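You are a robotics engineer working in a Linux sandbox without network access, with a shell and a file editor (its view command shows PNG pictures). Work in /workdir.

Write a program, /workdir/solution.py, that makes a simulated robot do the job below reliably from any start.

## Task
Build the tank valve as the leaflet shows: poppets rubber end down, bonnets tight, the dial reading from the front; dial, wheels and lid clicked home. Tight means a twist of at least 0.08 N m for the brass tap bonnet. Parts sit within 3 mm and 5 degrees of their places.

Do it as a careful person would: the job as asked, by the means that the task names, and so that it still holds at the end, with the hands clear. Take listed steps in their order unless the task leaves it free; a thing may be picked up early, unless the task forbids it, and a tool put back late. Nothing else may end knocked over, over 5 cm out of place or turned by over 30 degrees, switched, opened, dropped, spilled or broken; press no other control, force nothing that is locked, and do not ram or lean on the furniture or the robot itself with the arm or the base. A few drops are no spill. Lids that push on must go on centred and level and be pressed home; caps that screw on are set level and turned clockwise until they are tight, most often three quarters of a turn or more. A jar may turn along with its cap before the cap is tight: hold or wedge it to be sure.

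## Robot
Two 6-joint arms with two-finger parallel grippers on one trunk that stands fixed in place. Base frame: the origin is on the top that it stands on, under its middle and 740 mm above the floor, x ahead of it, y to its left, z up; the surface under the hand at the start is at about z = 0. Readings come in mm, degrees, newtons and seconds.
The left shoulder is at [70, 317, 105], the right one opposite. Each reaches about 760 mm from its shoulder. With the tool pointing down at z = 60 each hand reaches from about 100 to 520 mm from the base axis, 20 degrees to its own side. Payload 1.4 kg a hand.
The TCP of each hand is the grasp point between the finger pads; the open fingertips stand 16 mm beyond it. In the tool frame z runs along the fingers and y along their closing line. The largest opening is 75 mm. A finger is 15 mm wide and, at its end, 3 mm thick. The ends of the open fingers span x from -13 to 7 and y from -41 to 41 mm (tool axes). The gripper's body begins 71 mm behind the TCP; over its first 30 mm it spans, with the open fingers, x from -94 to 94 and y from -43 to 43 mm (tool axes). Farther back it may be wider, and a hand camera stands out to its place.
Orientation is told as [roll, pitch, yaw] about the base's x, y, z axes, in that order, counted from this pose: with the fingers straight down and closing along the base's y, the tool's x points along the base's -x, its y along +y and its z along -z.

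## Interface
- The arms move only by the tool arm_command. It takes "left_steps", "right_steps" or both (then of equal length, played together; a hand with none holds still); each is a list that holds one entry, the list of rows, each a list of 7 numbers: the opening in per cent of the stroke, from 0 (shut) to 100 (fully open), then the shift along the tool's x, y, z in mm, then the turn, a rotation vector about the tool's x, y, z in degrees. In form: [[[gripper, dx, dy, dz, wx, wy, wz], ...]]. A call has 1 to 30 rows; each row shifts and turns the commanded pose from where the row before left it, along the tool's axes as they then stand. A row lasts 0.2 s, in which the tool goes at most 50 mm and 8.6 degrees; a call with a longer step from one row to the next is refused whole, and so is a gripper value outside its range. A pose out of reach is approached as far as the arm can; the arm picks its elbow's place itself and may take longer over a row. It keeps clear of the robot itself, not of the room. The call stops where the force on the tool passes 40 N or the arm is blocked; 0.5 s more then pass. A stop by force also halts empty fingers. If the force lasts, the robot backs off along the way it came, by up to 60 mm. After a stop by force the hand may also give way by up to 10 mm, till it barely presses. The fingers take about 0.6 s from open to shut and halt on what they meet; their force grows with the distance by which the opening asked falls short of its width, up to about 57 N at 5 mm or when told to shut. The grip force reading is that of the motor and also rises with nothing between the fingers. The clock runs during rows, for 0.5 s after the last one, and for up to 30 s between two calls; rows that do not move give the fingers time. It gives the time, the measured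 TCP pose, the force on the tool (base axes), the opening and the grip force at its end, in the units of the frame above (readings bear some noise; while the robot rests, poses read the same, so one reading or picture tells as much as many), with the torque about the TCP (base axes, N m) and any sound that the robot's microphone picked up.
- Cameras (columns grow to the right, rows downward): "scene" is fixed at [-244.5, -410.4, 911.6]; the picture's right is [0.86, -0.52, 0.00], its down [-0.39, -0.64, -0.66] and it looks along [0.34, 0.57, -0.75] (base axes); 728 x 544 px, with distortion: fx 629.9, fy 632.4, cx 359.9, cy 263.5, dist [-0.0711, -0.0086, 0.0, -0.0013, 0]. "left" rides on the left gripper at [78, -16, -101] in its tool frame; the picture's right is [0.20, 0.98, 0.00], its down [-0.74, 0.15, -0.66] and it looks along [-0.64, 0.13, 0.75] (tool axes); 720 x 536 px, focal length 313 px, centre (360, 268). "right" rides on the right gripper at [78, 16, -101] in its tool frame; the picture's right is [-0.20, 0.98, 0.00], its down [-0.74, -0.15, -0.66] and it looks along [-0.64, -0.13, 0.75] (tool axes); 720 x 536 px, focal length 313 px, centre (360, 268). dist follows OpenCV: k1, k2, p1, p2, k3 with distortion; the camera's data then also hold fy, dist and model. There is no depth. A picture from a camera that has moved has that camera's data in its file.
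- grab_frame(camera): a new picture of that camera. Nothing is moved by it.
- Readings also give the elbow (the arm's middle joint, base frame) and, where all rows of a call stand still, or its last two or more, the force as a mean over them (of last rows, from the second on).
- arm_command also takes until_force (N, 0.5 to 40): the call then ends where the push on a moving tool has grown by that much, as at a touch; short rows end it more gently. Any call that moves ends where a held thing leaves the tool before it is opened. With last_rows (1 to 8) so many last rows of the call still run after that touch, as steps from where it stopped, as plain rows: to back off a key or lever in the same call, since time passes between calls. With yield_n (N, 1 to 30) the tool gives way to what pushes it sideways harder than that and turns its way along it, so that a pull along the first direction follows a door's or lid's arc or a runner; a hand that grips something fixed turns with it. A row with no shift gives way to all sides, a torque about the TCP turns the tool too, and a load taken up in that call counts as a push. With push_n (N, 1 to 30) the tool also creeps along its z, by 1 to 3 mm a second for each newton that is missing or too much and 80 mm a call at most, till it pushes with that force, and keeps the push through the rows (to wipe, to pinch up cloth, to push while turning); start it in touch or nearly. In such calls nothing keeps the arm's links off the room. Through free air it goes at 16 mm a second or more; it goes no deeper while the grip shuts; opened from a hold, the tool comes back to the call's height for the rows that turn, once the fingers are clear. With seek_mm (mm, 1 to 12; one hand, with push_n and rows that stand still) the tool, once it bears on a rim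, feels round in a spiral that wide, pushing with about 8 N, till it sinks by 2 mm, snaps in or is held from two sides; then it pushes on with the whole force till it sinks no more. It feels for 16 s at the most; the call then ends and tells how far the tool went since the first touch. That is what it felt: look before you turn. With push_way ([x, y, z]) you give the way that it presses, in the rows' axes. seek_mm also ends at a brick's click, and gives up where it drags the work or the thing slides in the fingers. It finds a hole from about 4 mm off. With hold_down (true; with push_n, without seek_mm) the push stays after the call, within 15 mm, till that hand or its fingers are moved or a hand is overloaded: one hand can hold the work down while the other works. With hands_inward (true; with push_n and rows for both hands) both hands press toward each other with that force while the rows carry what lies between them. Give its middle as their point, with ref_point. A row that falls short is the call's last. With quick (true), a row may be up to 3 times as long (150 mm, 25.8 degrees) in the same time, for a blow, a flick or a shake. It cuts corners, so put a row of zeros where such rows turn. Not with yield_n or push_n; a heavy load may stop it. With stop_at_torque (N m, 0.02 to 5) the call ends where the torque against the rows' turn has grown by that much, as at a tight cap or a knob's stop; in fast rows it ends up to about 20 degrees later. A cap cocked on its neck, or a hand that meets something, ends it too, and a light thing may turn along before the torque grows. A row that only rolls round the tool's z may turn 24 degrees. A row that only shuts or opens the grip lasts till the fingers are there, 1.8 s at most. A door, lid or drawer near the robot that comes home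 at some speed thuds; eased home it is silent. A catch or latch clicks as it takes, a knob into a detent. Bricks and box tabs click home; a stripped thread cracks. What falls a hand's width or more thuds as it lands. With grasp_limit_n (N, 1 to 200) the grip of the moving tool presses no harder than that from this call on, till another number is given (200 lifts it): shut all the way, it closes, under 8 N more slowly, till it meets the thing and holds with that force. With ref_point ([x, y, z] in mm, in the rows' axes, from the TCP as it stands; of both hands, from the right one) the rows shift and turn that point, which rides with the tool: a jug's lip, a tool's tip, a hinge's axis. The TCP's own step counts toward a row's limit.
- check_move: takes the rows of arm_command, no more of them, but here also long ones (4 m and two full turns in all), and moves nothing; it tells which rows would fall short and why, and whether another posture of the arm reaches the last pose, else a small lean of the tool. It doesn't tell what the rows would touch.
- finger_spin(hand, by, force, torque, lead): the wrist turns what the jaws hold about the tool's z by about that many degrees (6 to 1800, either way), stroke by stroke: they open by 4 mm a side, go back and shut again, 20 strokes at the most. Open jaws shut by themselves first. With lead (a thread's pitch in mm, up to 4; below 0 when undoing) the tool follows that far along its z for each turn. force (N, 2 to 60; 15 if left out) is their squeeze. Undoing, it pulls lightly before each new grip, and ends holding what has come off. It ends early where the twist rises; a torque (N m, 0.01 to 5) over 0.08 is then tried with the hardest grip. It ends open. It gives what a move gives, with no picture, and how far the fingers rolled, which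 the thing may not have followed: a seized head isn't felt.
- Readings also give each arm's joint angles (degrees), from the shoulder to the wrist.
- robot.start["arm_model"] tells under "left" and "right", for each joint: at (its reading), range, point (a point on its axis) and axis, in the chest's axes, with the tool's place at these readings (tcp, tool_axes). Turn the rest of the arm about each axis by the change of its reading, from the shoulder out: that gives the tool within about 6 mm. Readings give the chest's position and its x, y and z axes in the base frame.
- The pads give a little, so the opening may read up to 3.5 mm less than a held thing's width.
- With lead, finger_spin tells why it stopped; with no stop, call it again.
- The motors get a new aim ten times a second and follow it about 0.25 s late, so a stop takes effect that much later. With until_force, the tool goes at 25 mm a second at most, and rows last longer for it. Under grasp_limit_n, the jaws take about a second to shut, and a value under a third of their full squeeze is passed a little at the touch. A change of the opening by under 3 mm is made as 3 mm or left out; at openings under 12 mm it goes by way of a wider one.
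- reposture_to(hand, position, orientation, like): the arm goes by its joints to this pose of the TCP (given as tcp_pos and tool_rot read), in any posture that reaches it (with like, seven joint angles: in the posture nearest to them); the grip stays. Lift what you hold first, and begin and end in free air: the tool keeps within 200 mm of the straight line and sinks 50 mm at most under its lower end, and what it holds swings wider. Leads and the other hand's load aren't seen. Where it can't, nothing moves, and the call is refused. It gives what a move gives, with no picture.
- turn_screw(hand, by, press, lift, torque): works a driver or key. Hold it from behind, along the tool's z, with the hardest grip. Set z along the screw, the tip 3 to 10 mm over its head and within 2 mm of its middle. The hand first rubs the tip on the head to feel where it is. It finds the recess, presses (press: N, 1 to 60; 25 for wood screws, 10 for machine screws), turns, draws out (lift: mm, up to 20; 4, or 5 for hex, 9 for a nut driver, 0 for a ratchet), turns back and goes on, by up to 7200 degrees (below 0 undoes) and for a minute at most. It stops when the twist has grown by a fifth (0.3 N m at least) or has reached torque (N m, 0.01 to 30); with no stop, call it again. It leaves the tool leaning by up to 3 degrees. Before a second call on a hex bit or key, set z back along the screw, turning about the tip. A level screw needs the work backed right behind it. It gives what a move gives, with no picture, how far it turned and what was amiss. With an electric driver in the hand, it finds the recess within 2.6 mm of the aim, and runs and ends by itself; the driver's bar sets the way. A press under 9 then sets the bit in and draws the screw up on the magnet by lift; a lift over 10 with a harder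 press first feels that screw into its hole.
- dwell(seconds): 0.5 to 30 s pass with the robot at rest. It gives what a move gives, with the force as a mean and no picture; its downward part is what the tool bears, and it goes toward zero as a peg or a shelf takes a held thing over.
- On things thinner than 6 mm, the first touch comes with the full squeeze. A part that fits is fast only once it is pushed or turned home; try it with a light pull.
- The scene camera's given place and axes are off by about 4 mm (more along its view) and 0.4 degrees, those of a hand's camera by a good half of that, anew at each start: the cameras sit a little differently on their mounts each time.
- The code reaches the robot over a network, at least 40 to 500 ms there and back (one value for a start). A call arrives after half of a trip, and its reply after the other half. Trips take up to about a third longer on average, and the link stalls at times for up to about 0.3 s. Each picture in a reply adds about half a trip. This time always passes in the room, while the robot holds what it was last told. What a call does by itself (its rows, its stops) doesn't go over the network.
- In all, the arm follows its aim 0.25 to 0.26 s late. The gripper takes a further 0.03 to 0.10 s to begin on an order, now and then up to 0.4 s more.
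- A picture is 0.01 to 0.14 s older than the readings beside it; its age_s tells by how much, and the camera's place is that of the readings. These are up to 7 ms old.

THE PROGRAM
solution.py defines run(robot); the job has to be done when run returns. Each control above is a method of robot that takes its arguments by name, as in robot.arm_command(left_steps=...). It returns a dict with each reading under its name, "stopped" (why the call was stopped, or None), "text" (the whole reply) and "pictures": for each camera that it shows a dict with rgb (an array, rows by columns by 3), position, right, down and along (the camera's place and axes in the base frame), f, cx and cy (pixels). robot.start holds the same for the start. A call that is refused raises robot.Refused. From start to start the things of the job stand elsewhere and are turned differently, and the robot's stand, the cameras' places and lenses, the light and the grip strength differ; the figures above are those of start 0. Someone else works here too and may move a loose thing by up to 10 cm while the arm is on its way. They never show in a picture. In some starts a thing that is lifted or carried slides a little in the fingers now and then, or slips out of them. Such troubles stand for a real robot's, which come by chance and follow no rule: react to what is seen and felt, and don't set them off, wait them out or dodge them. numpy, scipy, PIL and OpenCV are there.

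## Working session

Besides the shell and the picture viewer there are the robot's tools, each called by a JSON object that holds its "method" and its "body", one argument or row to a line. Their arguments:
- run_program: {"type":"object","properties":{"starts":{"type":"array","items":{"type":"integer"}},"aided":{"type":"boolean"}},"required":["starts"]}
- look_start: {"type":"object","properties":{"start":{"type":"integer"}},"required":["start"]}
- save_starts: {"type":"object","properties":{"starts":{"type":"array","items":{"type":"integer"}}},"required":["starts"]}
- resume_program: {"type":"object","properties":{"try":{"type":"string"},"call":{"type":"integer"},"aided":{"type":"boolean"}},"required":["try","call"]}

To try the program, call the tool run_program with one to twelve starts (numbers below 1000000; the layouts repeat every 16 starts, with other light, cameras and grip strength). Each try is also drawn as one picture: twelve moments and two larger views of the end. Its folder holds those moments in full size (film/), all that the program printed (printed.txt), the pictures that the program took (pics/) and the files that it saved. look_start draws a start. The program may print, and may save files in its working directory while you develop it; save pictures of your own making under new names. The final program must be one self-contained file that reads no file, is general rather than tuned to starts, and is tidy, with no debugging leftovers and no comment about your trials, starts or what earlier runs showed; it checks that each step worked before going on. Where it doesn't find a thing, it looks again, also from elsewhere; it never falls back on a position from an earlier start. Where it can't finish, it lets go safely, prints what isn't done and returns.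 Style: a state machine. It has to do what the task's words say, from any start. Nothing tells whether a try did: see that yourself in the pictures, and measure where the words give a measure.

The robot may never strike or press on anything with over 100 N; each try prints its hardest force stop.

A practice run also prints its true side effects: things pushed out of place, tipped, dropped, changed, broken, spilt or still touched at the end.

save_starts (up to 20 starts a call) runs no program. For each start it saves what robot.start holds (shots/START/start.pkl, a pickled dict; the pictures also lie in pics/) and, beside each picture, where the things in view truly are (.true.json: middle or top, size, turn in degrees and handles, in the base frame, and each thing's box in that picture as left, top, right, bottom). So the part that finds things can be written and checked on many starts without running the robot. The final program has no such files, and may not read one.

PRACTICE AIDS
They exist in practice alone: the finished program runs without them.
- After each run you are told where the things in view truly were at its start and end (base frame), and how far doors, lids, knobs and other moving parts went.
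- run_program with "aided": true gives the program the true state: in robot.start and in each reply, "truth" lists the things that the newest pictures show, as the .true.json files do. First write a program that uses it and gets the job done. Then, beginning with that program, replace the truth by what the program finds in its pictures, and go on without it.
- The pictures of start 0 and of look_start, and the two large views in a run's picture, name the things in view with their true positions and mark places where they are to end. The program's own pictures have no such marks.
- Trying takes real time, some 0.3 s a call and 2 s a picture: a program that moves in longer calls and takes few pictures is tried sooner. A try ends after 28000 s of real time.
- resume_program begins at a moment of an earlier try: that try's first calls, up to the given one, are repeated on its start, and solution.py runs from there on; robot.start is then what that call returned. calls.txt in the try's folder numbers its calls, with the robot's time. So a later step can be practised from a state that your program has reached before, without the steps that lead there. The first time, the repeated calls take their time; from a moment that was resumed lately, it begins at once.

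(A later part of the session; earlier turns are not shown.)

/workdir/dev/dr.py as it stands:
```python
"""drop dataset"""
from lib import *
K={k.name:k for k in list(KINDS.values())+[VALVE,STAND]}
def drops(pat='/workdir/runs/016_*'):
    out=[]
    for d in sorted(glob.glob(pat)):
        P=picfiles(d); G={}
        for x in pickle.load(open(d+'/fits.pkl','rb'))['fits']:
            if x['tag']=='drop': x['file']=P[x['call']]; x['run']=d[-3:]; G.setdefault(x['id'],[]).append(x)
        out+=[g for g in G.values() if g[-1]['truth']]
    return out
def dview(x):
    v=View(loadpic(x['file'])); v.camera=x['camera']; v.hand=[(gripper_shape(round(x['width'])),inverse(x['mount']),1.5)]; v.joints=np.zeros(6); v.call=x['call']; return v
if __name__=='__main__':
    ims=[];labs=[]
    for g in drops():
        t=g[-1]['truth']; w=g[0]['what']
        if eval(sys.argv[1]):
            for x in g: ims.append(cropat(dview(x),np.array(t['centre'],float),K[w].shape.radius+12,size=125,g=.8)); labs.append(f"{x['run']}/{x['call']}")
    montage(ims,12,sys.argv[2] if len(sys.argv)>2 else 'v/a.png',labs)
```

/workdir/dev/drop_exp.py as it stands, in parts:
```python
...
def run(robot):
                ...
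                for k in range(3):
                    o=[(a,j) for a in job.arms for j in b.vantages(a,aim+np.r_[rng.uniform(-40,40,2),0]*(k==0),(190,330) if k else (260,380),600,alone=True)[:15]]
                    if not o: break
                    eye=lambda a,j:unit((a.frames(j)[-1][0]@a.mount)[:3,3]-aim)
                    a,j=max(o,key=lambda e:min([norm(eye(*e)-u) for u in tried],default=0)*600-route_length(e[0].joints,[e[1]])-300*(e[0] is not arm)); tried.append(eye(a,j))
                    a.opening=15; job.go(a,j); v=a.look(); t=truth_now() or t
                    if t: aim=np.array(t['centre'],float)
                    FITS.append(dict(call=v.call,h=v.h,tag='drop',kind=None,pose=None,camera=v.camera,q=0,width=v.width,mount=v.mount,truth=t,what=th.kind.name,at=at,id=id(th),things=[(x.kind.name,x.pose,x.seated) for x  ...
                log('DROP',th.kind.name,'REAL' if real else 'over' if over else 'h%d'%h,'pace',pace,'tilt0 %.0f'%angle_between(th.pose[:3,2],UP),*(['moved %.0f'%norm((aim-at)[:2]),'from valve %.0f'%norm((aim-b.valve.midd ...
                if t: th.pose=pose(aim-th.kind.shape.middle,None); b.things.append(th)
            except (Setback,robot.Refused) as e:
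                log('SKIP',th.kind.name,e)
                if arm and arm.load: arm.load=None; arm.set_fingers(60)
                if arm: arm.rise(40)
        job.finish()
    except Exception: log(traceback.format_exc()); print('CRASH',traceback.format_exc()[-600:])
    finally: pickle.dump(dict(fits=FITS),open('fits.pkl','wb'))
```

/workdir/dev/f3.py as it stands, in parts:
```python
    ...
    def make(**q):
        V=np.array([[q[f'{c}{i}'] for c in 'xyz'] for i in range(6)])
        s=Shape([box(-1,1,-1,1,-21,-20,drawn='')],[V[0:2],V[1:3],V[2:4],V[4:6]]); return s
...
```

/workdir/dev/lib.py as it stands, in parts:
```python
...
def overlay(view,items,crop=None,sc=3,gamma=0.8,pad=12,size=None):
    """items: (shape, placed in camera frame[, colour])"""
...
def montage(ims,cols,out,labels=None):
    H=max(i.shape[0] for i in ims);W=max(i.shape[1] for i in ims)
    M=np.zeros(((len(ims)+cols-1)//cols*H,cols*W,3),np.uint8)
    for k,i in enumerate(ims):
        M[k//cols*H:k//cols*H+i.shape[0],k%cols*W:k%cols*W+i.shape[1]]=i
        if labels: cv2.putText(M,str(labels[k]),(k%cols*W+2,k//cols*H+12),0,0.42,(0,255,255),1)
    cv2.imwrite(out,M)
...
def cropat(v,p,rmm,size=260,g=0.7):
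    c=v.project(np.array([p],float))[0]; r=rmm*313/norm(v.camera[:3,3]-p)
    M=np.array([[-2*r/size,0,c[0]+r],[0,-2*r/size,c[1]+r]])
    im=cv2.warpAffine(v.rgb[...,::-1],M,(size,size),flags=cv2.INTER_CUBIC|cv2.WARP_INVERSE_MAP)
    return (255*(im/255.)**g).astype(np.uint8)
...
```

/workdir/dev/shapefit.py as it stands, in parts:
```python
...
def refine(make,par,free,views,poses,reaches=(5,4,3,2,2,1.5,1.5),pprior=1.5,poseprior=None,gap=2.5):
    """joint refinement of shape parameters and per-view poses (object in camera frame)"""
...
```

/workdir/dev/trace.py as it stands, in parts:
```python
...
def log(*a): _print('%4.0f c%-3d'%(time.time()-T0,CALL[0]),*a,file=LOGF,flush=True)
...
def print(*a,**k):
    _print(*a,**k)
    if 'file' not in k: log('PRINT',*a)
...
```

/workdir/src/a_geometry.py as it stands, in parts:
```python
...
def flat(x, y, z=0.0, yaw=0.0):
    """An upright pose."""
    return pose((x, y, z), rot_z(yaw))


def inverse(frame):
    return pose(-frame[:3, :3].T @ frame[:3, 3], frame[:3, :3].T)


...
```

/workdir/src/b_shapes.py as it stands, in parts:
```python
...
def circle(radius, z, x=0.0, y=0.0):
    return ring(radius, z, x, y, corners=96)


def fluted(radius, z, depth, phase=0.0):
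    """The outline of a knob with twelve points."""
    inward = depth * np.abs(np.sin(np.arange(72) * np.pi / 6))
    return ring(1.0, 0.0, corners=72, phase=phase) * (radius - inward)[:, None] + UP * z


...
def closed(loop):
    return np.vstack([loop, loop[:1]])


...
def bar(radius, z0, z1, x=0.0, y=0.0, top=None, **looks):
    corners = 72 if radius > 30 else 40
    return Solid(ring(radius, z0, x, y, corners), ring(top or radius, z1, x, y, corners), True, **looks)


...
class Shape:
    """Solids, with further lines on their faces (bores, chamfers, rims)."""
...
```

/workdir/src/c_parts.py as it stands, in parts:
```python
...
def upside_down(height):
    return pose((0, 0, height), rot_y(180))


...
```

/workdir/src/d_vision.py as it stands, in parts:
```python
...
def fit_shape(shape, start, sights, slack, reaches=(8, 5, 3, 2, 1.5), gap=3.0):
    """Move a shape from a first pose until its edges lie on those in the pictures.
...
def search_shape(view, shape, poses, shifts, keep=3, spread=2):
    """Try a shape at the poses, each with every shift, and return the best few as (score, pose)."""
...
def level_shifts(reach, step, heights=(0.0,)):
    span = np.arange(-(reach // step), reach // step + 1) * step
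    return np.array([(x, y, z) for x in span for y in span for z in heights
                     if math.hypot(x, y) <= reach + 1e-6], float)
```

```bash
cd /workdir && grep -h -i -E "reach|short|body" runs/01[3-6]_*/log.txt | cut -c1-420 | head -12; cat dev/brief.sh; cat dev/g1.py; cat dev/show.py dev/pv.py dev/sv.py dev/d0.py
```

```text
1508 c127       arm l 4  t394 tcp [107.5, 123.0, 76.6] F [-0.6, -0.3, -0.8] w 24.4 left hand out of reach, approached as far as the arm can: row 1 (row 1: the arm would meet the robot's body; short by 7.0 mm and 0.0 degrees)
1478 c125       arm l 10  t327 tcp [441.2, -70.0, 180.1] F [-0.2, -0.3, -0.6] w 15.0 left hand out of reach, approached as far as the arm can: row 8 (row 8: the arm can't take that pose from this posture; short by 11.0 mm and 2.0 degrees)
 170 c146       arm l 5 {'until_force': 12} t311 tcp [133.9, 175.3, 39.8] F [0.1, -0.1, -0.2] w 43.9 left hand out of reach, approached as far as the arm can: row 4 (row 4: the arm would meet the robot's body; short by 3.0 mm and 0.0 degrees)
 170 c147       arm l 1  t312 tcp [133.9, 175.3, 39.7] F [-0.1, 0.2, 0.8] w 43.9 left hand out of reach, approached as far as the arm can: row 1 (row 1: the arm would meet the robot's body; short by 12.0 mm and 0.0 degrees)
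 170 c148       arm l 1  t313 tcp [133.9, 175.3, 39.7] F [-0.1, -0.4, 1.0] w 43.9 left hand out of reach, approached as far as the arm can: row 1 (row 1: the arm would meet the robot's body; short by 11.0 mm and 0.0 degrees)
 171 c149       arm l 1  t314 tcp [133.9, 175.3, 39.7] F [-0.4, -0.1, -0.1] w 43.9 left hand out of reach, approached as far as the arm can: row 1 (row 1: the arm would meet the robot's body; short by 11.0 mm and 0.0 degrees)
#!/bin/bash
# brief.sh run_dir [from_call] [to_call]
awk -v a=${2:-0} -v b=${3:-9999} '{c=substr($2,2)+0; if (c>=a && c<=b) print}' $1/log.txt | grep -v "lag mm\|base off\|in hand\|FOUND\| base valve\| base housing" | sed 's/stopped in row \([0-9]*\) ([a-z]* hand): the force on the tool changed by as much as was asked/STOP\1/; s/{.until_force.: \([0-9.]*\)}/u\1/; s/  */ /g' | cut -c1-${W:-170}
from lib import *
from multiprocessing import Pool
def setup(st):
    r=FakeRobot(st); arms=[Arm(r,'left'),Arm(r,'right')]; b=Bench(arms)
    for a in arms: a.joints=PARKED.copy(); a.sightings=[0]*7
    K={k.name:k for k in list(KINDS.values())+[VALVE]}
    b.things+=[Thing(K[n],p,K[n] in (VALVE,LEAFLET)) for n,p in pickle.load(open('/workdir/dev/layouts.pkl','rb'))[st]]; b.valve=b.things[1]
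    b.ground=[t.pose[:2,3] for t in b.things[2:] if t.kind is not LEAFLET]
    return b
def go(st):
    b=setup(st); P=Planner(b); out=[f'== {st} valve {to_step(b.valve.pose)}']
    for step in LEAFLET_STEPS:
        for k in range(3):
            th=b.find(step.kind)
            if not th: out.append(f'  {step.title}: none'); break
            t=time.time(); m=P.plan(step,th)
            if m is None:
                out.append(f'  {step.title}: NO PLAN {[to_step(x.pose) for x in th]}'); th[0].pose=step.seat(b.base(step).pose,step.home,step.yaws[0]); th[0].seated=True; break
            tp=m.thing.pose@m.grip.tool; tq=m.goal@m.grip.tool
            out.append(f'  {step.title:16s} {m.arm.name:5s} cost {m.cost:5.1f} from {m.thing.pose[:2,3].round()} tilt {angle_between(tp[:3,2],-UP):.0f}/{angle_between(tq[:3,2],-UP):.0f} bite {m.grip.bite} {"" if m.final else "RELAY "+str(m.goal[:3,3].round())} {time.time()-t:.1f}s')
            m.thing.pose=m.goal
            if m.final: m.thing.seated=True; m.thing.pose=step.seat(b.base(step).pose,step.home,step.yaws[0]); break
    return '\n'.join(out)
if __name__=='__main__':
    with Pool(2) as p:
        for o in p.imap(go,[int(a) for a in sys.argv[1:]] or range(16)): print(o)
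"""show.py run_dir [calls or a-b ...] : overlay the logged fits on the pictures"""
from lib import *
d=sys.argv[1]; F=pickle.load(open(d+'/fits.pkl','rb'))['fits']
want=set(); size=int(os.environ.get('SZ',370)); R=os.environ.get('R')
for a in sys.argv[2:]:
    a=a.split('-'); want|=set(range(int(a[0]),int(a[-1])+1))
K={k.name:k for k in list(KINDS.values())+[VALVE]}; ims=[];labs=[]
for c,f in picfiles(d).items():
    if c not in want: continue
    v=View(loadpic(f)); fs=[x for x in F if x["call"]==c and x["kind"]]
    if fs: v.hand=[(gripper_shape(round(fs[0]['width'])),inverse(fs[0]['mount']),1.5)]
    items=[(K[x['kind']].shape,inverse(x['camera'])@x['pose'],(0,255,255) if x['tag']=='base' else (255,255,0)) for x in fs if not(os.environ.get('NOBASE') and x['tag']=='base')]
    main=[x for x in fs if x['tag']!='base']
    if main:
        p=carry(inverse(main[0]['camera'])@main[0]['pose'],K[main[0]['kind']].shape.middle); u=v.pixels(p); r=(float(R) if R else K[main[0]['kind']].shape.radius*1.1+22)*313/norm(p)
    else: u=np.array([360,200.]); r=float(R)*2 if R else 130
    crop=np.r_[np.clip(u-r,0,(700,516)),np.clip(u+r,20,(720,536))].astype(int)
    if os.environ.get('RAW'): items=[]
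    ims.append(overlay(v,items,crop,size=size,gamma=.7)[::-1,::-1]); labs.append(f'{c} '+' '.join(f"{x['tag']} {x['q']:.2f}" for x in fs))
montage(ims,min(len(ims),1500//size),'v/a.png',labs)
"""pv.py run_dir x y z [rmm] : crops of all logged views round a point"""
from lib import *
d=sys.argv[1]; p=np.array([float(a) for a in sys.argv[2:5]]); r=float(sys.argv[5]) if len(sys.argv)>5 else 35
lo,hi=[int(a) for a in os.environ.get('C','0-9999').split('-')]
P=picfiles(d); seen=set(); ims=[];labs=[]
for x in pickle.load(open(d+'/fits.pkl','rb'))['fits']:
    if x['call'] in seen or x['call'] not in P or not lo<=x['call']<=hi: continue
    seen.add(x['call']); v=View(loadpic(P[x['call']])); v.camera=x['camera']
    if x['h']!='scene': v.hand=[(gripper_shape(round(x['width'])),inverse(x['mount']),1.5)]
    if not v.shows(carry(inverse(v.camera),p[None]))[0]: continue
    dist=norm(v.camera[:3,3]-p)
    if dist>float(os.environ.get('D',480)): continue
    ims.append(cropat(v,p,r,size=int(os.environ.get('SZ',180)),g=.8)); labs.append(f"{x['call']} {x['h'][0]} d{dist:.0f} u{doubt_from(v.camera[:3,3],p):.1f}")
n=int(os.environ.get('N',24)); montage(ims[:n],1440//int(os.environ.get('SZ',180)),os.environ.get('O','v/a.png'),labs[:n]); print(len(ims))
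from lib import *
def survey_views(d,upto=999):
    P=picfiles(d); out=[]
    for x in pickle.load(open(d+'/fits.pkl','rb'))['fits']:
        if x['tag']!='survey' or x['call']>upto: continue
        v=View(loadpic(P[x['call']])); v.camera=x['camera']; v.hand=[(gripper_shape(round(x['width'])),inverse(x['mount']),1.5)]
        v.truth=x['truth']; v.call=x['call']; v.known=x['things']; out.append(v)
    return out
RUNS=sorted(glob.glob('/workdir/runs/01[34]_start*'),key=lambda d:int(d.split('start')[1]))
if __name__=='__main__':
    V=survey_views(sys.argv[1]); idx=[int(a) for a in sys.argv[2:]]
    montage([V[i].rgb[::-1,::-1,::-1].copy() for i in idx],2,'v/a.png',[V[i].call for i in idx])
"""dataset of survey views with refined true things -> dev/ds.pkl (without images)"""
from sv import *
def true_things(V):
    T={}
    for v in V:
        for t in v.truth:
            if t['foot_top_z'][0]<35 and KINDS[t['name']] is not LEAFLET and not any(k[0]==t['name'] and norm(np.array(k[1])-t['centre'])<10 for k in T): T[t['name'],tuple(t['centre'])]=t
    return [thing_of(t) for t in T.values()]
def load(d):
    V=survey_views(d)[:20]
    K={k.name:k for k in list(KINDS.values())+[VALVE]}
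    fixed=[Thing(K[n],p,True) for n,p in V[0].known]
    return V,fixed,true_things(V)
if __name__=='__main__':
    kind=eval(sys.argv[1]); ims=[];labs=[]
    rng=np.random.default_rng(int(sys.argv[2]) if len(sys.argv)>2 else 0)
    for d in RUNS:
        V,fixed,T=load(d); b=NoBench(); b.things=fixed+T; E=Eyes(b); got=[]
        for v in V:
            for t in T:
                if t.kind is not kind: continue
                E.screen(v,t); dist=norm(t.middle-v.camera[:3,3])
                if v.shows(carry(inverse(v.camera)@t.pose,t.kind.shape.corners)).mean()>0.95 and dist<520: got.append((v,t,dist))
        for i in rng.permutation(len(got))[:int(os.environ.get("N",6))]:
            v,t,dist=got[i]; ims.append(cropat(v,t.middle,kind.shape.radius*1.5+12,size=120,g=.8)); labs.append(f"{d.split('start')[1]}/{v.call} {dist:.0f}")
    montage(ims,12,'v/a.png',labs)
```

```bash
cd /workdir && grep -h "DROP" runs/016_*/log.txt | cut -c12- | sed 's/DROP //; s/tilt0/t0/; s/from valve/fv/' | sort | awk '{printf "%s | ", $0; if (NR%2==0) print ""}'
```

```text
ROP bonnet REAL pace 15 t0 1 moved 26 fv 322 z 16.0 tilt 0 | ROP bonnet h110 pace 15 t0 1 moved 41 fv 186 z 16.0 tilt 0 | 
ROP bonnet h110 pace 15 t0 90 moved 48 fv 242 z 11.0 tilt 90 | ROP bonnet h110 pace 30 t0 0 moved 91 fv 370 z 16.0 tilt 0 | 
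ROP bonnet h55 pace 15 t0 1 moved 3 fv 182 z 11.0 tilt 90 | ROP bonnet h55 pace 15 t0 91 moved 39 fv 367 z 11.0 tilt 90 | 
ROP bonnet h55 pace 15 t0 91 moved 54 fv 457 z 11.0 tilt 90 | ROP bonnet h55 pace 30 t0 91 moved 89 fv 169 z 11.0 tilt 90 | 
ROP bonnet over pace 15 t0 0 moved 81 fv 115 z 16.0 tilt 0 | ROP dial h110 pace 15 t0 1 moved 36 fv 333 z 8.0 tilt 0 | 
ROP dial h110 pace 15 t0 2 moved 29 fv 171 z 8.0 tilt 0 | ROP dial h110 pace 30 t0 1 moved 86 fv 385 z 8.0 tilt 0 | 
ROP dial h55 pace 30 t0 1 moved 85 fv 288 z 8.0 tilt 0 | ROP dial over pace 15 t0 0 moved 148 fv 175 z 8.0 tilt 180 | 
ROP dial over pace 15 t0 1 moved 50 fv 78 z 50.0 tilt 19 | ROP green wheel h110 pace 15 t0 0 moved 34 fv 169 z 8.0 tilt 0 | 
ROP green wheel h110 pace 15 t0 0 moved 50 fv 382 z 8.0 tilt 0 | ROP green wheel h110 pace 30 t0 0 moved 81 fv 374 z 8.0 tilt 0 | 
ROP green wheel h110 pace 30 t0 0 moved 91 fv 291 z 8.0 tilt 0 | ROP green wheel h110 pace 30 t0 0 moved 91 fv 311 z 8.0 tilt 0 | 
ROP green wheel over pace 15 t0 0 moved 98 fv 145 z 8.0 tilt 180 | ROP hose stub h110 pace 30 t0 0 moved 98 fv 288 z 17.0 tilt 168 | 
ROP hose stub h55 pace 15 t0 0 moved 40 fv 326 z 19.0 tilt 0 | ROP hose stub h55 pace 15 t0 0 moved 45 fv 307 z 16.0 tilt 90 | 
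ROP hose stub h55 pace 15 t0 0 moved 51 fv 170 z 19.0 tilt 0 | ROP hose stub h55 pace 15 t0 0 moved 57 fv 346 z 16.0 tilt 90 | 
ROP hose stub h55 pace 15 t0 1 moved 45 fv 288 z 19.0 tilt 0 | ROP hose stub h55 pace 15 t0 1 moved 74 fv 205 z 17.0 tilt 90 | 
ROP hose stub h55 pace 30 t0 0 moved 176 fv 136 z 16.0 tilt 90 | ROP hose stub h55 pace 30 t0 1 moved 70 fv 208 z 19.0 tilt 0 | 
ROP hose stub h55 pace 30 t0 2 moved 75 fv 173 z 19.0 tilt 0 | ROP hose stub over pace 15 t0 0 moved 68 fv 142 z 17.0 tilt 90 | 
ROP hose stub over pace 15 t0 1 moved 61 fv 12 z 93.0 tilt 0 | ROP hose stub over pace 30 t0 0 moved 125 fv 139 z 18.0 tilt 82 | 
ROP hose stub over pace 30 t0 0 moved 249 fv 282 z 17.0 tilt 90 | ROP housing h55 pace 15 t0 0 moved 106 fv 269 z 38.0 tilt 0 | 
ROP housing h55 pace 30 t0 0 moved 84 fv 312 z 38.0 tilt 0 | ROP lid h55 pace 30 t0 0 moved 93 fv 432 z 14.0 tilt 0 | 
ROP poppet h110 pace 30 t0 0 moved 77 fv 316 z 6.0 tilt 90 | ROP poppet h110 pace 30 t0 0 moved 81 fv 211 z 6.0 tilt 90 | 
ROP poppet h110 pace 30 t0 0 moved 93 fv 354 z 6.0 tilt 90 | ROP poppet h55 pace 15 t0 0 moved 24 fv 279 z 6.0 tilt 90 | 
ROP poppet h55 pace 15 t0 0 moved 52 fv 183 z 6.0 tilt 90 | ROP poppet h55 pace 15 t0 0 moved 61 fv 368 z 6.0 tilt 90 | 
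ROP poppet h55 pace 15 t0 1 moved 40 fv 395 z 6.0 tilt 90 | ROP poppet h55 pace 30 t0 0 moved 58 fv 201 z 6.0 tilt 90 | 
ROP poppet h55 pace 30 t0 0 moved 71 fv 172 z 6.0 tilt 90 | ROP poppet over pace 15 t0 0 moved 47 fv 74 z 54.0 tilt 0 | 
ROP poppet over pace 30 t0 0 moved 119 fv 141 z 6.0 tilt 90 | ROP poppet over pace 30 t0 0 moved 136 fv 225 z 6.0 tilt 90 | 
ROP poppet over pace 30 t0 0 moved 95 fv 66 z 46.0 tilt 90 | ROP red wheel h110 pace 15 t0 1 moved 66 fv 146 z 8.0 tilt 180 | 
ROP red wheel h110 pace 30 t0 0 moved 84 fv 336 z 8.0 tilt 0 | ROP red wheel h110 pace 30 t0 0 moved 95 fv 374 z 8.0 tilt 0 | 
ROP red wheel h110 pace 30 t0 1 moved 113 fv 275 z 8.0 tilt 180 | ROP red wheel h55 pace 15 t0 0 moved 60 fv 174 z 8.0 tilt 180 | 
ROP red wheel h55 pace 30 t0 0 moved 89 fv 252 z 8.0 tilt 0 | ROP red wheel over pace 30 t0 0 moved 275 fv 251 z 8.0 tilt 180 | 
ROP red wheel over pace 30 t0 0 moved 83 fv 109 z 13.0 tilt 44 | ROP rotor h110 pace 15 t0 1 moved 8 fv 366 z 10.0 tilt 90 | 
ROP rotor h110 pace 30 t0 1 moved 63 fv 268 z 10.0 tilt 0 | ROP rotor h55 pace 15 t0 1 moved 45 fv 457 z 10.0 tilt 180 | 
ROP rotor h55 pace 15 t0 1 moved 93 fv 319 z 10.0 tilt 180 | ROP rotor over pace 30 t0 1 moved 87 fv 69 z 50.0 tilt 0 | 
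```

```bash
cd /workdir && OMP_NUM_THREADS=1 PYTHONPATH=$PYTHONPATH python3 dev/dr.py "w in ('poppet','rotor') or (t['centre'][2]>30 and w!='housing') or 10<t['tilt']<85 or 95<t['tilt']<175" v/a.png
```

```text
(no output)
```

View /workdir/v/a.png

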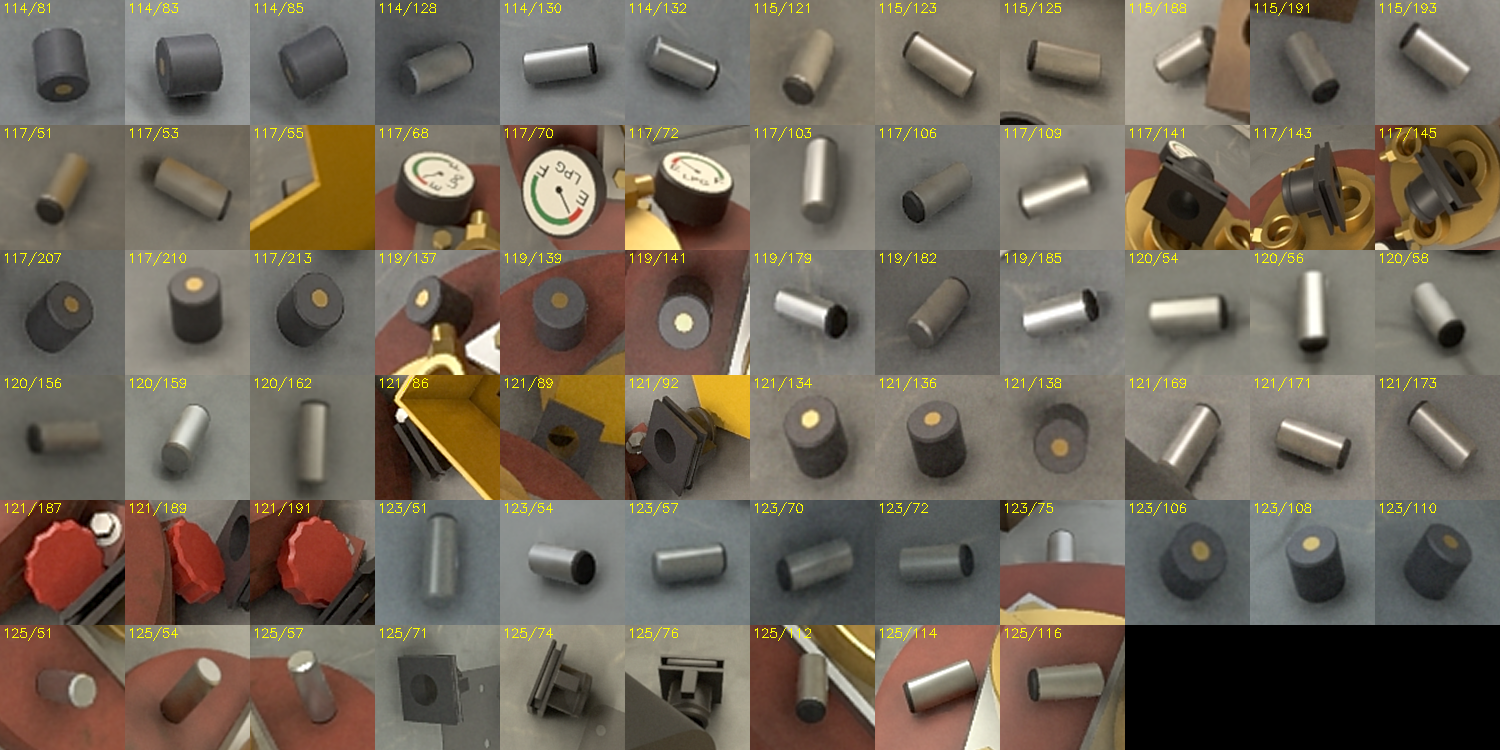

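```bash
cd /workdir && for f in runs/0*_start*/log.txt; do grep -H -B12 -E "slipped out|REAL" $f | grep -E "left the|leaves|slip|no longer|lost|dropped" | head -3 | cut -c1-260; done | head -40
```

```text
runs/013_start2/log.txt- 286 c160       arm l 17  t490 tcp [366.6, 285.1, 171.4] F [0.6, -0.3, 0.5] w 0.0 stopped in row 4 (left hand): the held thing left the tool; the commanded pose is now the measured one
runs/013_start2/log.txt: 286 c160 PRINT Setback: the rotor has slipped out of the fingers
runs/013_start4/log.txt- 314 c194       arm l 5  t546 tcp [407.9, 300.7, 64.9] F [1.2, 0.3, -0.3] w 20.0 stopped in row 5 (left hand): the held thing left the tool; the commanded pose is now the measured one
runs/013_start4/log.txt: 314 c194 PRINT Setback: the dial has slipped out of the fingers
runs/013_start4/log.txt- 423 c326       arm r 20  t728 tcp [224.9, -149.9, 177.1] F [0.6, 0.1, -0.4] w 6.8 heard: thud stopped in row 9 (right hand): the held thing left the tool; the commanded pose is now the measured one
runs/015_start102/log.txt-1721 c268       arm r 18  t786 tcp [285.9, -420.0, 213.2] F [0.6, 0.4, -0.7] w 0.0 heard: thud stopped in row 13 (right hand): the held thing left the tool; the commanded pose is now the measured one
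runs/015_start102/log.txt:1721 c268 PRINT Setback: the housing has slipped out of the fingers
runs/015_start102/log.txt-1756 c303       arm r 17  t841 tcp [274.3, -498.0, 151.6] F [-0.1, 0.6, -0.3] w 15.8 heard: thud stopped in row 9 (right hand): the held thing left the tool; the commanded pose is now the measured one
runs/015_start99/log.txt-1783 c305       arm r 17  t992 tcp [87.9, 92.7, 165.2] F [0.2, 0.0, 0.3] w 12.7 stopped in row 5 (right hand): the held thing left the tool; the commanded pose is now the measured one
runs/015_start99/log.txt:1783 c305 PRINT Setback: the green wheel has slipped out of the fingers
```

```bash
cd /workdir && cat > dev/sl1.py <<'E'
import glob,re,numpy as np
for f in sorted(glob.glob('runs/0*_start*/log.txt')):
    L=open(f).read().split('\n')
    for i,l in enumerate(L):
        if 'held thing left' in l:
            j=max(k for k in range(i) if 'grasp_limit' in L[k])
            print(f[5:18]); 
            for x in L[j:i+1]:
                m=re.search(r'c(\d+) +arm (\w) (\d+).* t(\d+) tcp (\[.*?\]).*? w ([\d.]+)(.*row \d+)?',x)
                if m: print('    ',m.groups()[:6],(m.group(7) or '')[-6:])
E
python3 dev/sl1.py
```

```text
012_start9/lo
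     ('85', 'l', '3', '177', '[140.5, 236.7, 29.0]', '21.1') 
     ('86', 'l', '5', '179', '[141.9, 235.4, 75.8]', '21.1') 
     ('88', 'r', '4', '181', '[283.7, -298.6, 431.5]', '20.7') 
     ('89', 'l', '24', '184', '[154.2, 192.0, 139.6]', '6.6')  row 7
012_start9/lo
     ('85', 'l', '3', '177', '[140.5, 236.7, 29.0]', '21.1') 
     ('86', 'l', '5', '179', '[141.9, 235.4, 75.8]', '21.1') 
     ('88', 'r', '4', '181', '[283.7, -298.6, 431.5]', '20.7') 
     ('89', 'l', '24', '184', '[154.2, 192.0, 139.6]', '6.6')  row 7
013_start2/lo
     ('157', 'l', '3', '487', '[359.8, 300.6, 32.8]', '18.8') 
     ('158', 'l', '5', '488', '[359.6, 300.3, 78.3]', '18.8') 
     ('160', 'l', '17', '490', '[366.6, 285.1, 171.4]', '0.0')  row 4
013_start4/lo
     ('193', 'l', '3', '545', '[408.4, 301.7, 20.9]', '34.8') 
     ('194', 'l', '5', '546', '[407.9, 300.7, 64.9]', '20.0')  row 5
013_start4/lo
     ('323', 'r', '3', '723', '[143.0, -156.0, 42.6]', '31.2') 
     ('324', 'r', '5', '724', '[143.9, -157.8, 88.6]', '31.2') 
     ('326', 'r', '20', '728', '[224.9, -149.9, 177.1]', '6.8')  row 9
015_start102/
     ('265', 'r', '3', '780', '[51.1, -649.5, 66.7]', '2.5') 
     ('266', 'r', '5', '782', '[52.6, -650.1, 108.9]', '2.5') 
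     ('268', 'r', '18', '786', '[285.9, -420.0, 213.2]', '0.0') row 13
015_start102/
     ('299', 'r', '3', '831', '[300.8, -652.8, 42.4]', '39.3') 
     ('300', 'r', '5', '833', '[300.6, -652.6, 85.5]', '39.3') 
     ('302', 'r', '17', '838', '[253.6, -538.3, 147.5]', '39.3') 
     ('303', 'r', '17', '841', '[274.3, -498.0, 151.6]', '15.8')  row 9
015_start99/l
     ('302', 'r', '3', '987', '[46.4, 102.1, 28.3]', '32.5') 
     ('303', 'r', '5', '989', '[46.2, 101.3, 72.9]', '32.5') 
     ('305', 'r', '17', '992', '[87.9, 92.7, 165.2]', '12.7')  row 5
016_start117/
     ('160', 'r', '3', '354', '[258.0, 41.3, 32.5]', '21.3') 
     ('161', 'r', '5', '356', '[258.1, 40.1, 76.0]', '21.3') 
     ('163', 'r', '16', '358', '[279.3, 27.3, 132.3]', '0.7')  row 5
```

```bash
cd /workdir && cat > dev/sl2.py <<'E'
import glob,re,numpy as np,sys
for f in sorted(glob.glob(sys.argv[1]+'/log.txt')):
    L=open(f).read().split('\n'); seq=[]; name=None
    def flush():
        if len(seq)>1:
            a=np.array([s[1] for s in seq]); d=a-a[0]
            if np.abs(d[:,:3]).max()>1.5 or np.abs(d[:,3:]).max()>3:
                print(f[5:18],name); 
                for s in seq[:5]: print('     ',s[0],s[1],s[2])
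    n=0
    for i,l in enumerate(L):
        if 'MOVE' in l: flush(); seq=[]; name=l[l.index('MOVE')+5:][:90]; n+=1
        if 'in hand' in l:
            seq.append((l.split()[1],np.array([float(x) for x in re.search(r'\[(.*?)\]',l).group(1).split()]),re.search(r'q[\d.]+',L[i-1]).group(0)))
    flush()
E
python3 dev/sl2.py 'runs/015*' | head -90; grep -c "GRASP" runs/015*/log.txt
```

```text
015_start100/ red wheel right cost 1.4 from [220.   57.1   8. ] tilt 8/8 w 33 bite 4 final
      c254 [-2.2  0.2  2.   0.6 -0.9  0.1] q0.76
      c256 [-7.3 -0.   9.6  0.8 13.4 -0.1] q0.62
      c258 [-7.2 -0.1  9.6  0.9 12.8 -0.3] q0.62
015_start101/ rotor right cost 5.1 from [356.5 122.5  10.1] tilt 8/8 w 20 bite 4 final
      c192 [-0.1  0.3 -0.9  0.7 -1.   0. ] q0.90
      c194 [-4.6 -0.3  3.3  0.2  5.3  0.1] q0.81
      c197 [-4.6 -0.4  3.5  0.2  4.4  0.1] q0.75
      c201 [-4.6 -0.4  3.5  0.2  4.6  0.1] q0.84
015_start99/l left bonnet left cost 3.0 from [328.3 186.1  16.2] tilt 23/23 w 22 bite 4.0 final
      c130 [-0.9 -0.3 -0.2  0.2  0.  -0. ] q0.82
      c132 [ 0.5 -0.5  1.6  0.  -0.3  0.1] q0.83
      c134 [ 0.6 -0.5  1.5 -0.1 -0.1  0.1] q0.83
runs/015_start100/log.txt:7
runs/015_start101/log.txt:6
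runs/015_start102/log.txt:14
runs/015_start104/log.txt:1
runs/015_start96/log.txt:1
runs/015_start97/log.txt:12
runs/015_start98/log.txt:0
runs/015_start99/log.txt:8
```

```bash
cd /workdir && cat > dev/z3.py <<'E'
from dr import *
ims=[];labs=[]
for g in drops():
    t=g[-1]['truth']; w=g[0]['what']
    if t['tilt']>175 and w in('dial','red wheel','green wheel') or (w=='green wheel' and t['tilt']<5 and len(ims)<9):
        for x in g[1:]:
            ims.append(cropat(dview(x),np.array(t['centre'],float),26,size=250,g=.6)); labs.append(f"{x['run']}/{x['call']}")
montage(ims[:18],6,'v/a.png',labs[:18])
E
OMP_NUM_THREADS=1 python3 dev/z3.py; cat dev/shapefit.py
```

```text
from lib import *
def refine(make,par,free,views,poses,reaches=(5,4,3,2,2,1.5,1.5),pprior=1.5,poseprior=None,gap=2.5):
    """joint refinement of shape parameters and per-view poses (object in camera frame)"""
    par=dict(par); par0=dict(par); poses=[p.copy() for p in poses]; poses0=[p.copy() for p in poses]; n=len(free)
    for reach in reaches:
        sh=make(**par); shs=[make(**{**par,k:par[k]+0.02}) for k in free]
        A=np.zeros((n+6*len(views),)*2); rowsJ=[];rowsr=[];rowsw=[]
        for i,(v,T) in enumerate(zip(views,poses)):
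            eye=inverse(T)[:3,3]; g=gap*norm(eye-sh.middle)/313
            def lines(s): return s.lines+[l for so in s.solids for l in so.contours(eye)]
            L=lines(sh); counts=[len(dots_along([l],g)[0]) for l in L]
            def samp(LL):
                P=[];D=[]
                for l,c in zip(LL,counts):
                    p,d=dots_along([l],np.linalg.norm(np.diff(l,axis=0),axis=1).sum()/c);P.append(p);D.append(d)
                return np.vstack(P),np.vstack(D)
            P,D=samp(L); ok=~sh.hides(P+0.3*unit(eye-P),eye); ok&=v.shows(carry(T,P))
            px=v.pixels(carry(T,P[ok])); al=v.pixels(carry(T,P[ok]+0.05*D[ok]))-px; nr=unit(al)@np.array([[0,1],[-1,0]])
            miss,con=v.nearest_edges(px,nr,reach)
            J=np.zeros((len(px),n+6*len(views)))
            for k,s in enumerate(shs):
                LL=lines(s)
                if len(LL)==len(L): J[:,k]=np.sum((v.pixels(carry(T,samp(LL)[0][ok]))-px)*nr,1)/0.02
            for k in range(6): J[:,n+6*i+k]=np.sum((v.pixels(carry(T@from_step(0.01*np.eye(6)[k]),P[ok]))-px)*nr,1)/0.01
            rowsJ.append(J);rowsr.append(miss);rowsw.append(np.clip((con-0.2)/0.8,0,1))
        J=np.vstack(rowsJ);r=np.concatenate(rowsr);w0=np.concatenate(rowsw)
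        pp=np.array([50,50,50,20,20,20.]) if poseprior is None else np.array(poseprior,float)
        Pm=np.r_[np.full(n,pprior**-2.),np.tile(pp**-2,len(views))]
        away=np.r_[[par[k]-par0[k] for k in free],np.concatenate([to_step(inverse(a)@b) for a,b in zip(poses0,poses)])]
        st=np.zeros(J.shape[1])
        for wd in np.linspace(1,.3,6)*reach:
            w=w0/(1+((r-J@st)/wd)**2)**2
            H=J.T@(J*w[:,None])+np.diag(Pm)
            st=np.linalg.solve(H,J.T@(w*r)-Pm*away)
        for k,name in enumerate(free): par[name]+=st[k]
        poses=[T@from_step(st[n+6*i:n+6*i+6]) for i,T in enumerate(poses)]
    sd=np.sqrt(np.diag(np.linalg.inv(H)))[:n]
    print('  '.join(f'{k}={par[k]:.2f}({s:.2f})' for k,s in zip(free,sd)), 'inl',np.mean((np.abs(r-J@st)<0.7)&(w0>0.3)).round(2))
    return par,poses
```

View /workdir/v/a.png

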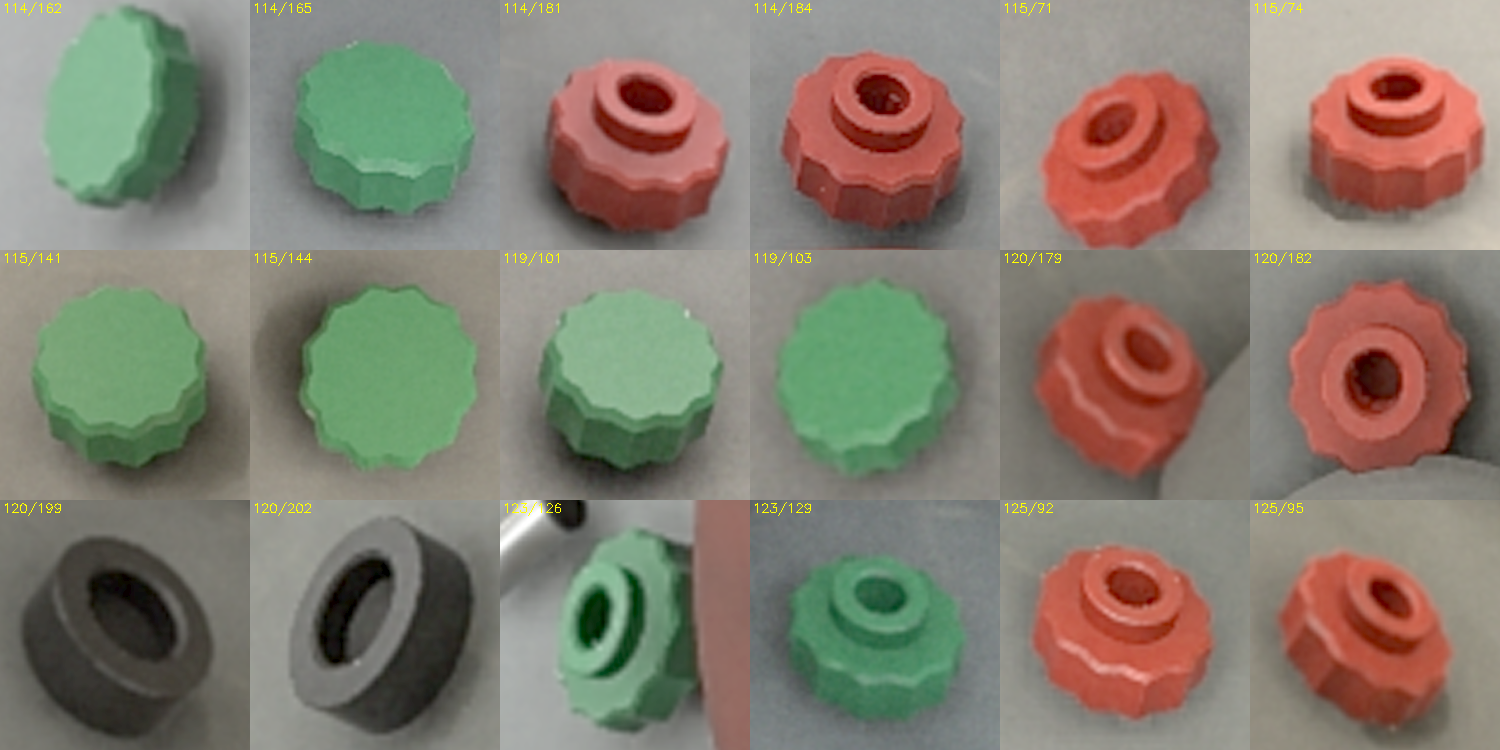

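```bash
cd /workdir && cat > dev/z4.py <<'E'
from dr import *
from shapefit import refine
def wheel(low=4.5,high=14.5,top=16,R=17,rt=15.6,depth=1.2,hub=8.8,bore=4.7,h0=0.3):
    return Shape([bar(R-depth-.1,low,high,drawn=""),bar(R-depth-.1,high,top-.05,top=rt-depth,drawn=""),bar(hub,h0,low,drawn="low high sides")],
        [closed(fluted(R,z,depth)) for z in (low,high)]+[closed(fluted(rt,top,depth)),closed(circle(bore,h0))])
def dial(R=17.7,cup=10.5,z0=0.1,hi=13.4,top=14.9,rt=16.2):
    return Shape([bar(R,z0,hi,drawn="low sides"),bar(R,hi,top,top=rt,drawn="high")],[closed(circle(cup,z0))])
for make,names,H in((wheel,('red wheel','green wheel'),16),(dial,('dial',),15)):
    V=[];P=[]
    for g in drops():
        t=g[-1]['truth']; w=g[0]['what']
        if w in names and (t['tilt']>175 or t['tilt']<3) and t['centre'][2]<10:
            for x in g[1:]:
                v=dview(x); sh=make(); rest=upside_down(H) if t['tilt']>90 else np.eye(4)
                c=search_shape(v,sh,[flat(*t['centre'][:2],0,y)@rest for y in range(0,30,5)],level_shifts(10,1),keep=2)
                if not c: continue
                f=max((fit_shape(sh,s,[(v,v.camera)],(3,3,1,.4,.4,5),(3,2,1.5),2) for _,s in c),key=lambda f:f.quality); v.maps.clear()
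                if f.quality>0.5: V.append(v);P.append(inverse(v.camera)@f.pose)
    print(len(V))
    import inspect; par={k:p.default for k,p in inspect.signature(make).parameters.items()}
    par,P=refine(make,par,list(par),V,P,(3,2,2,1.5,1.5),poseprior=(3,3,.7,.4,.4,5))
    if make is wheel: ims=[overlay(v,[(make(**par),p)],size=240,gamma=.6,pad=6) for v,p in zip(V,P)][::3][:12]; montage(ims,6,'v/a.png')
E
OMP_NUM_THREADS=1 python3 dev/z4.py
```

```text
26
low=5.62(0.26)  high=14.13(0.26)  top=15.71(0.25)  R=17.01(0.05)  rt=15.59(0.06)  depth=1.13(0.06)  hub=9.20(0.06)  bore=5.06(0.09)  h0=0.21(0.25) inl 0.8
10
R=17.73(0.07)  cup=10.18(0.21)  z0=0.32(0.46)  hi=13.40(1.50)  top=15.14(0.43)  rt=16.15(0.06) inl 0.97
```

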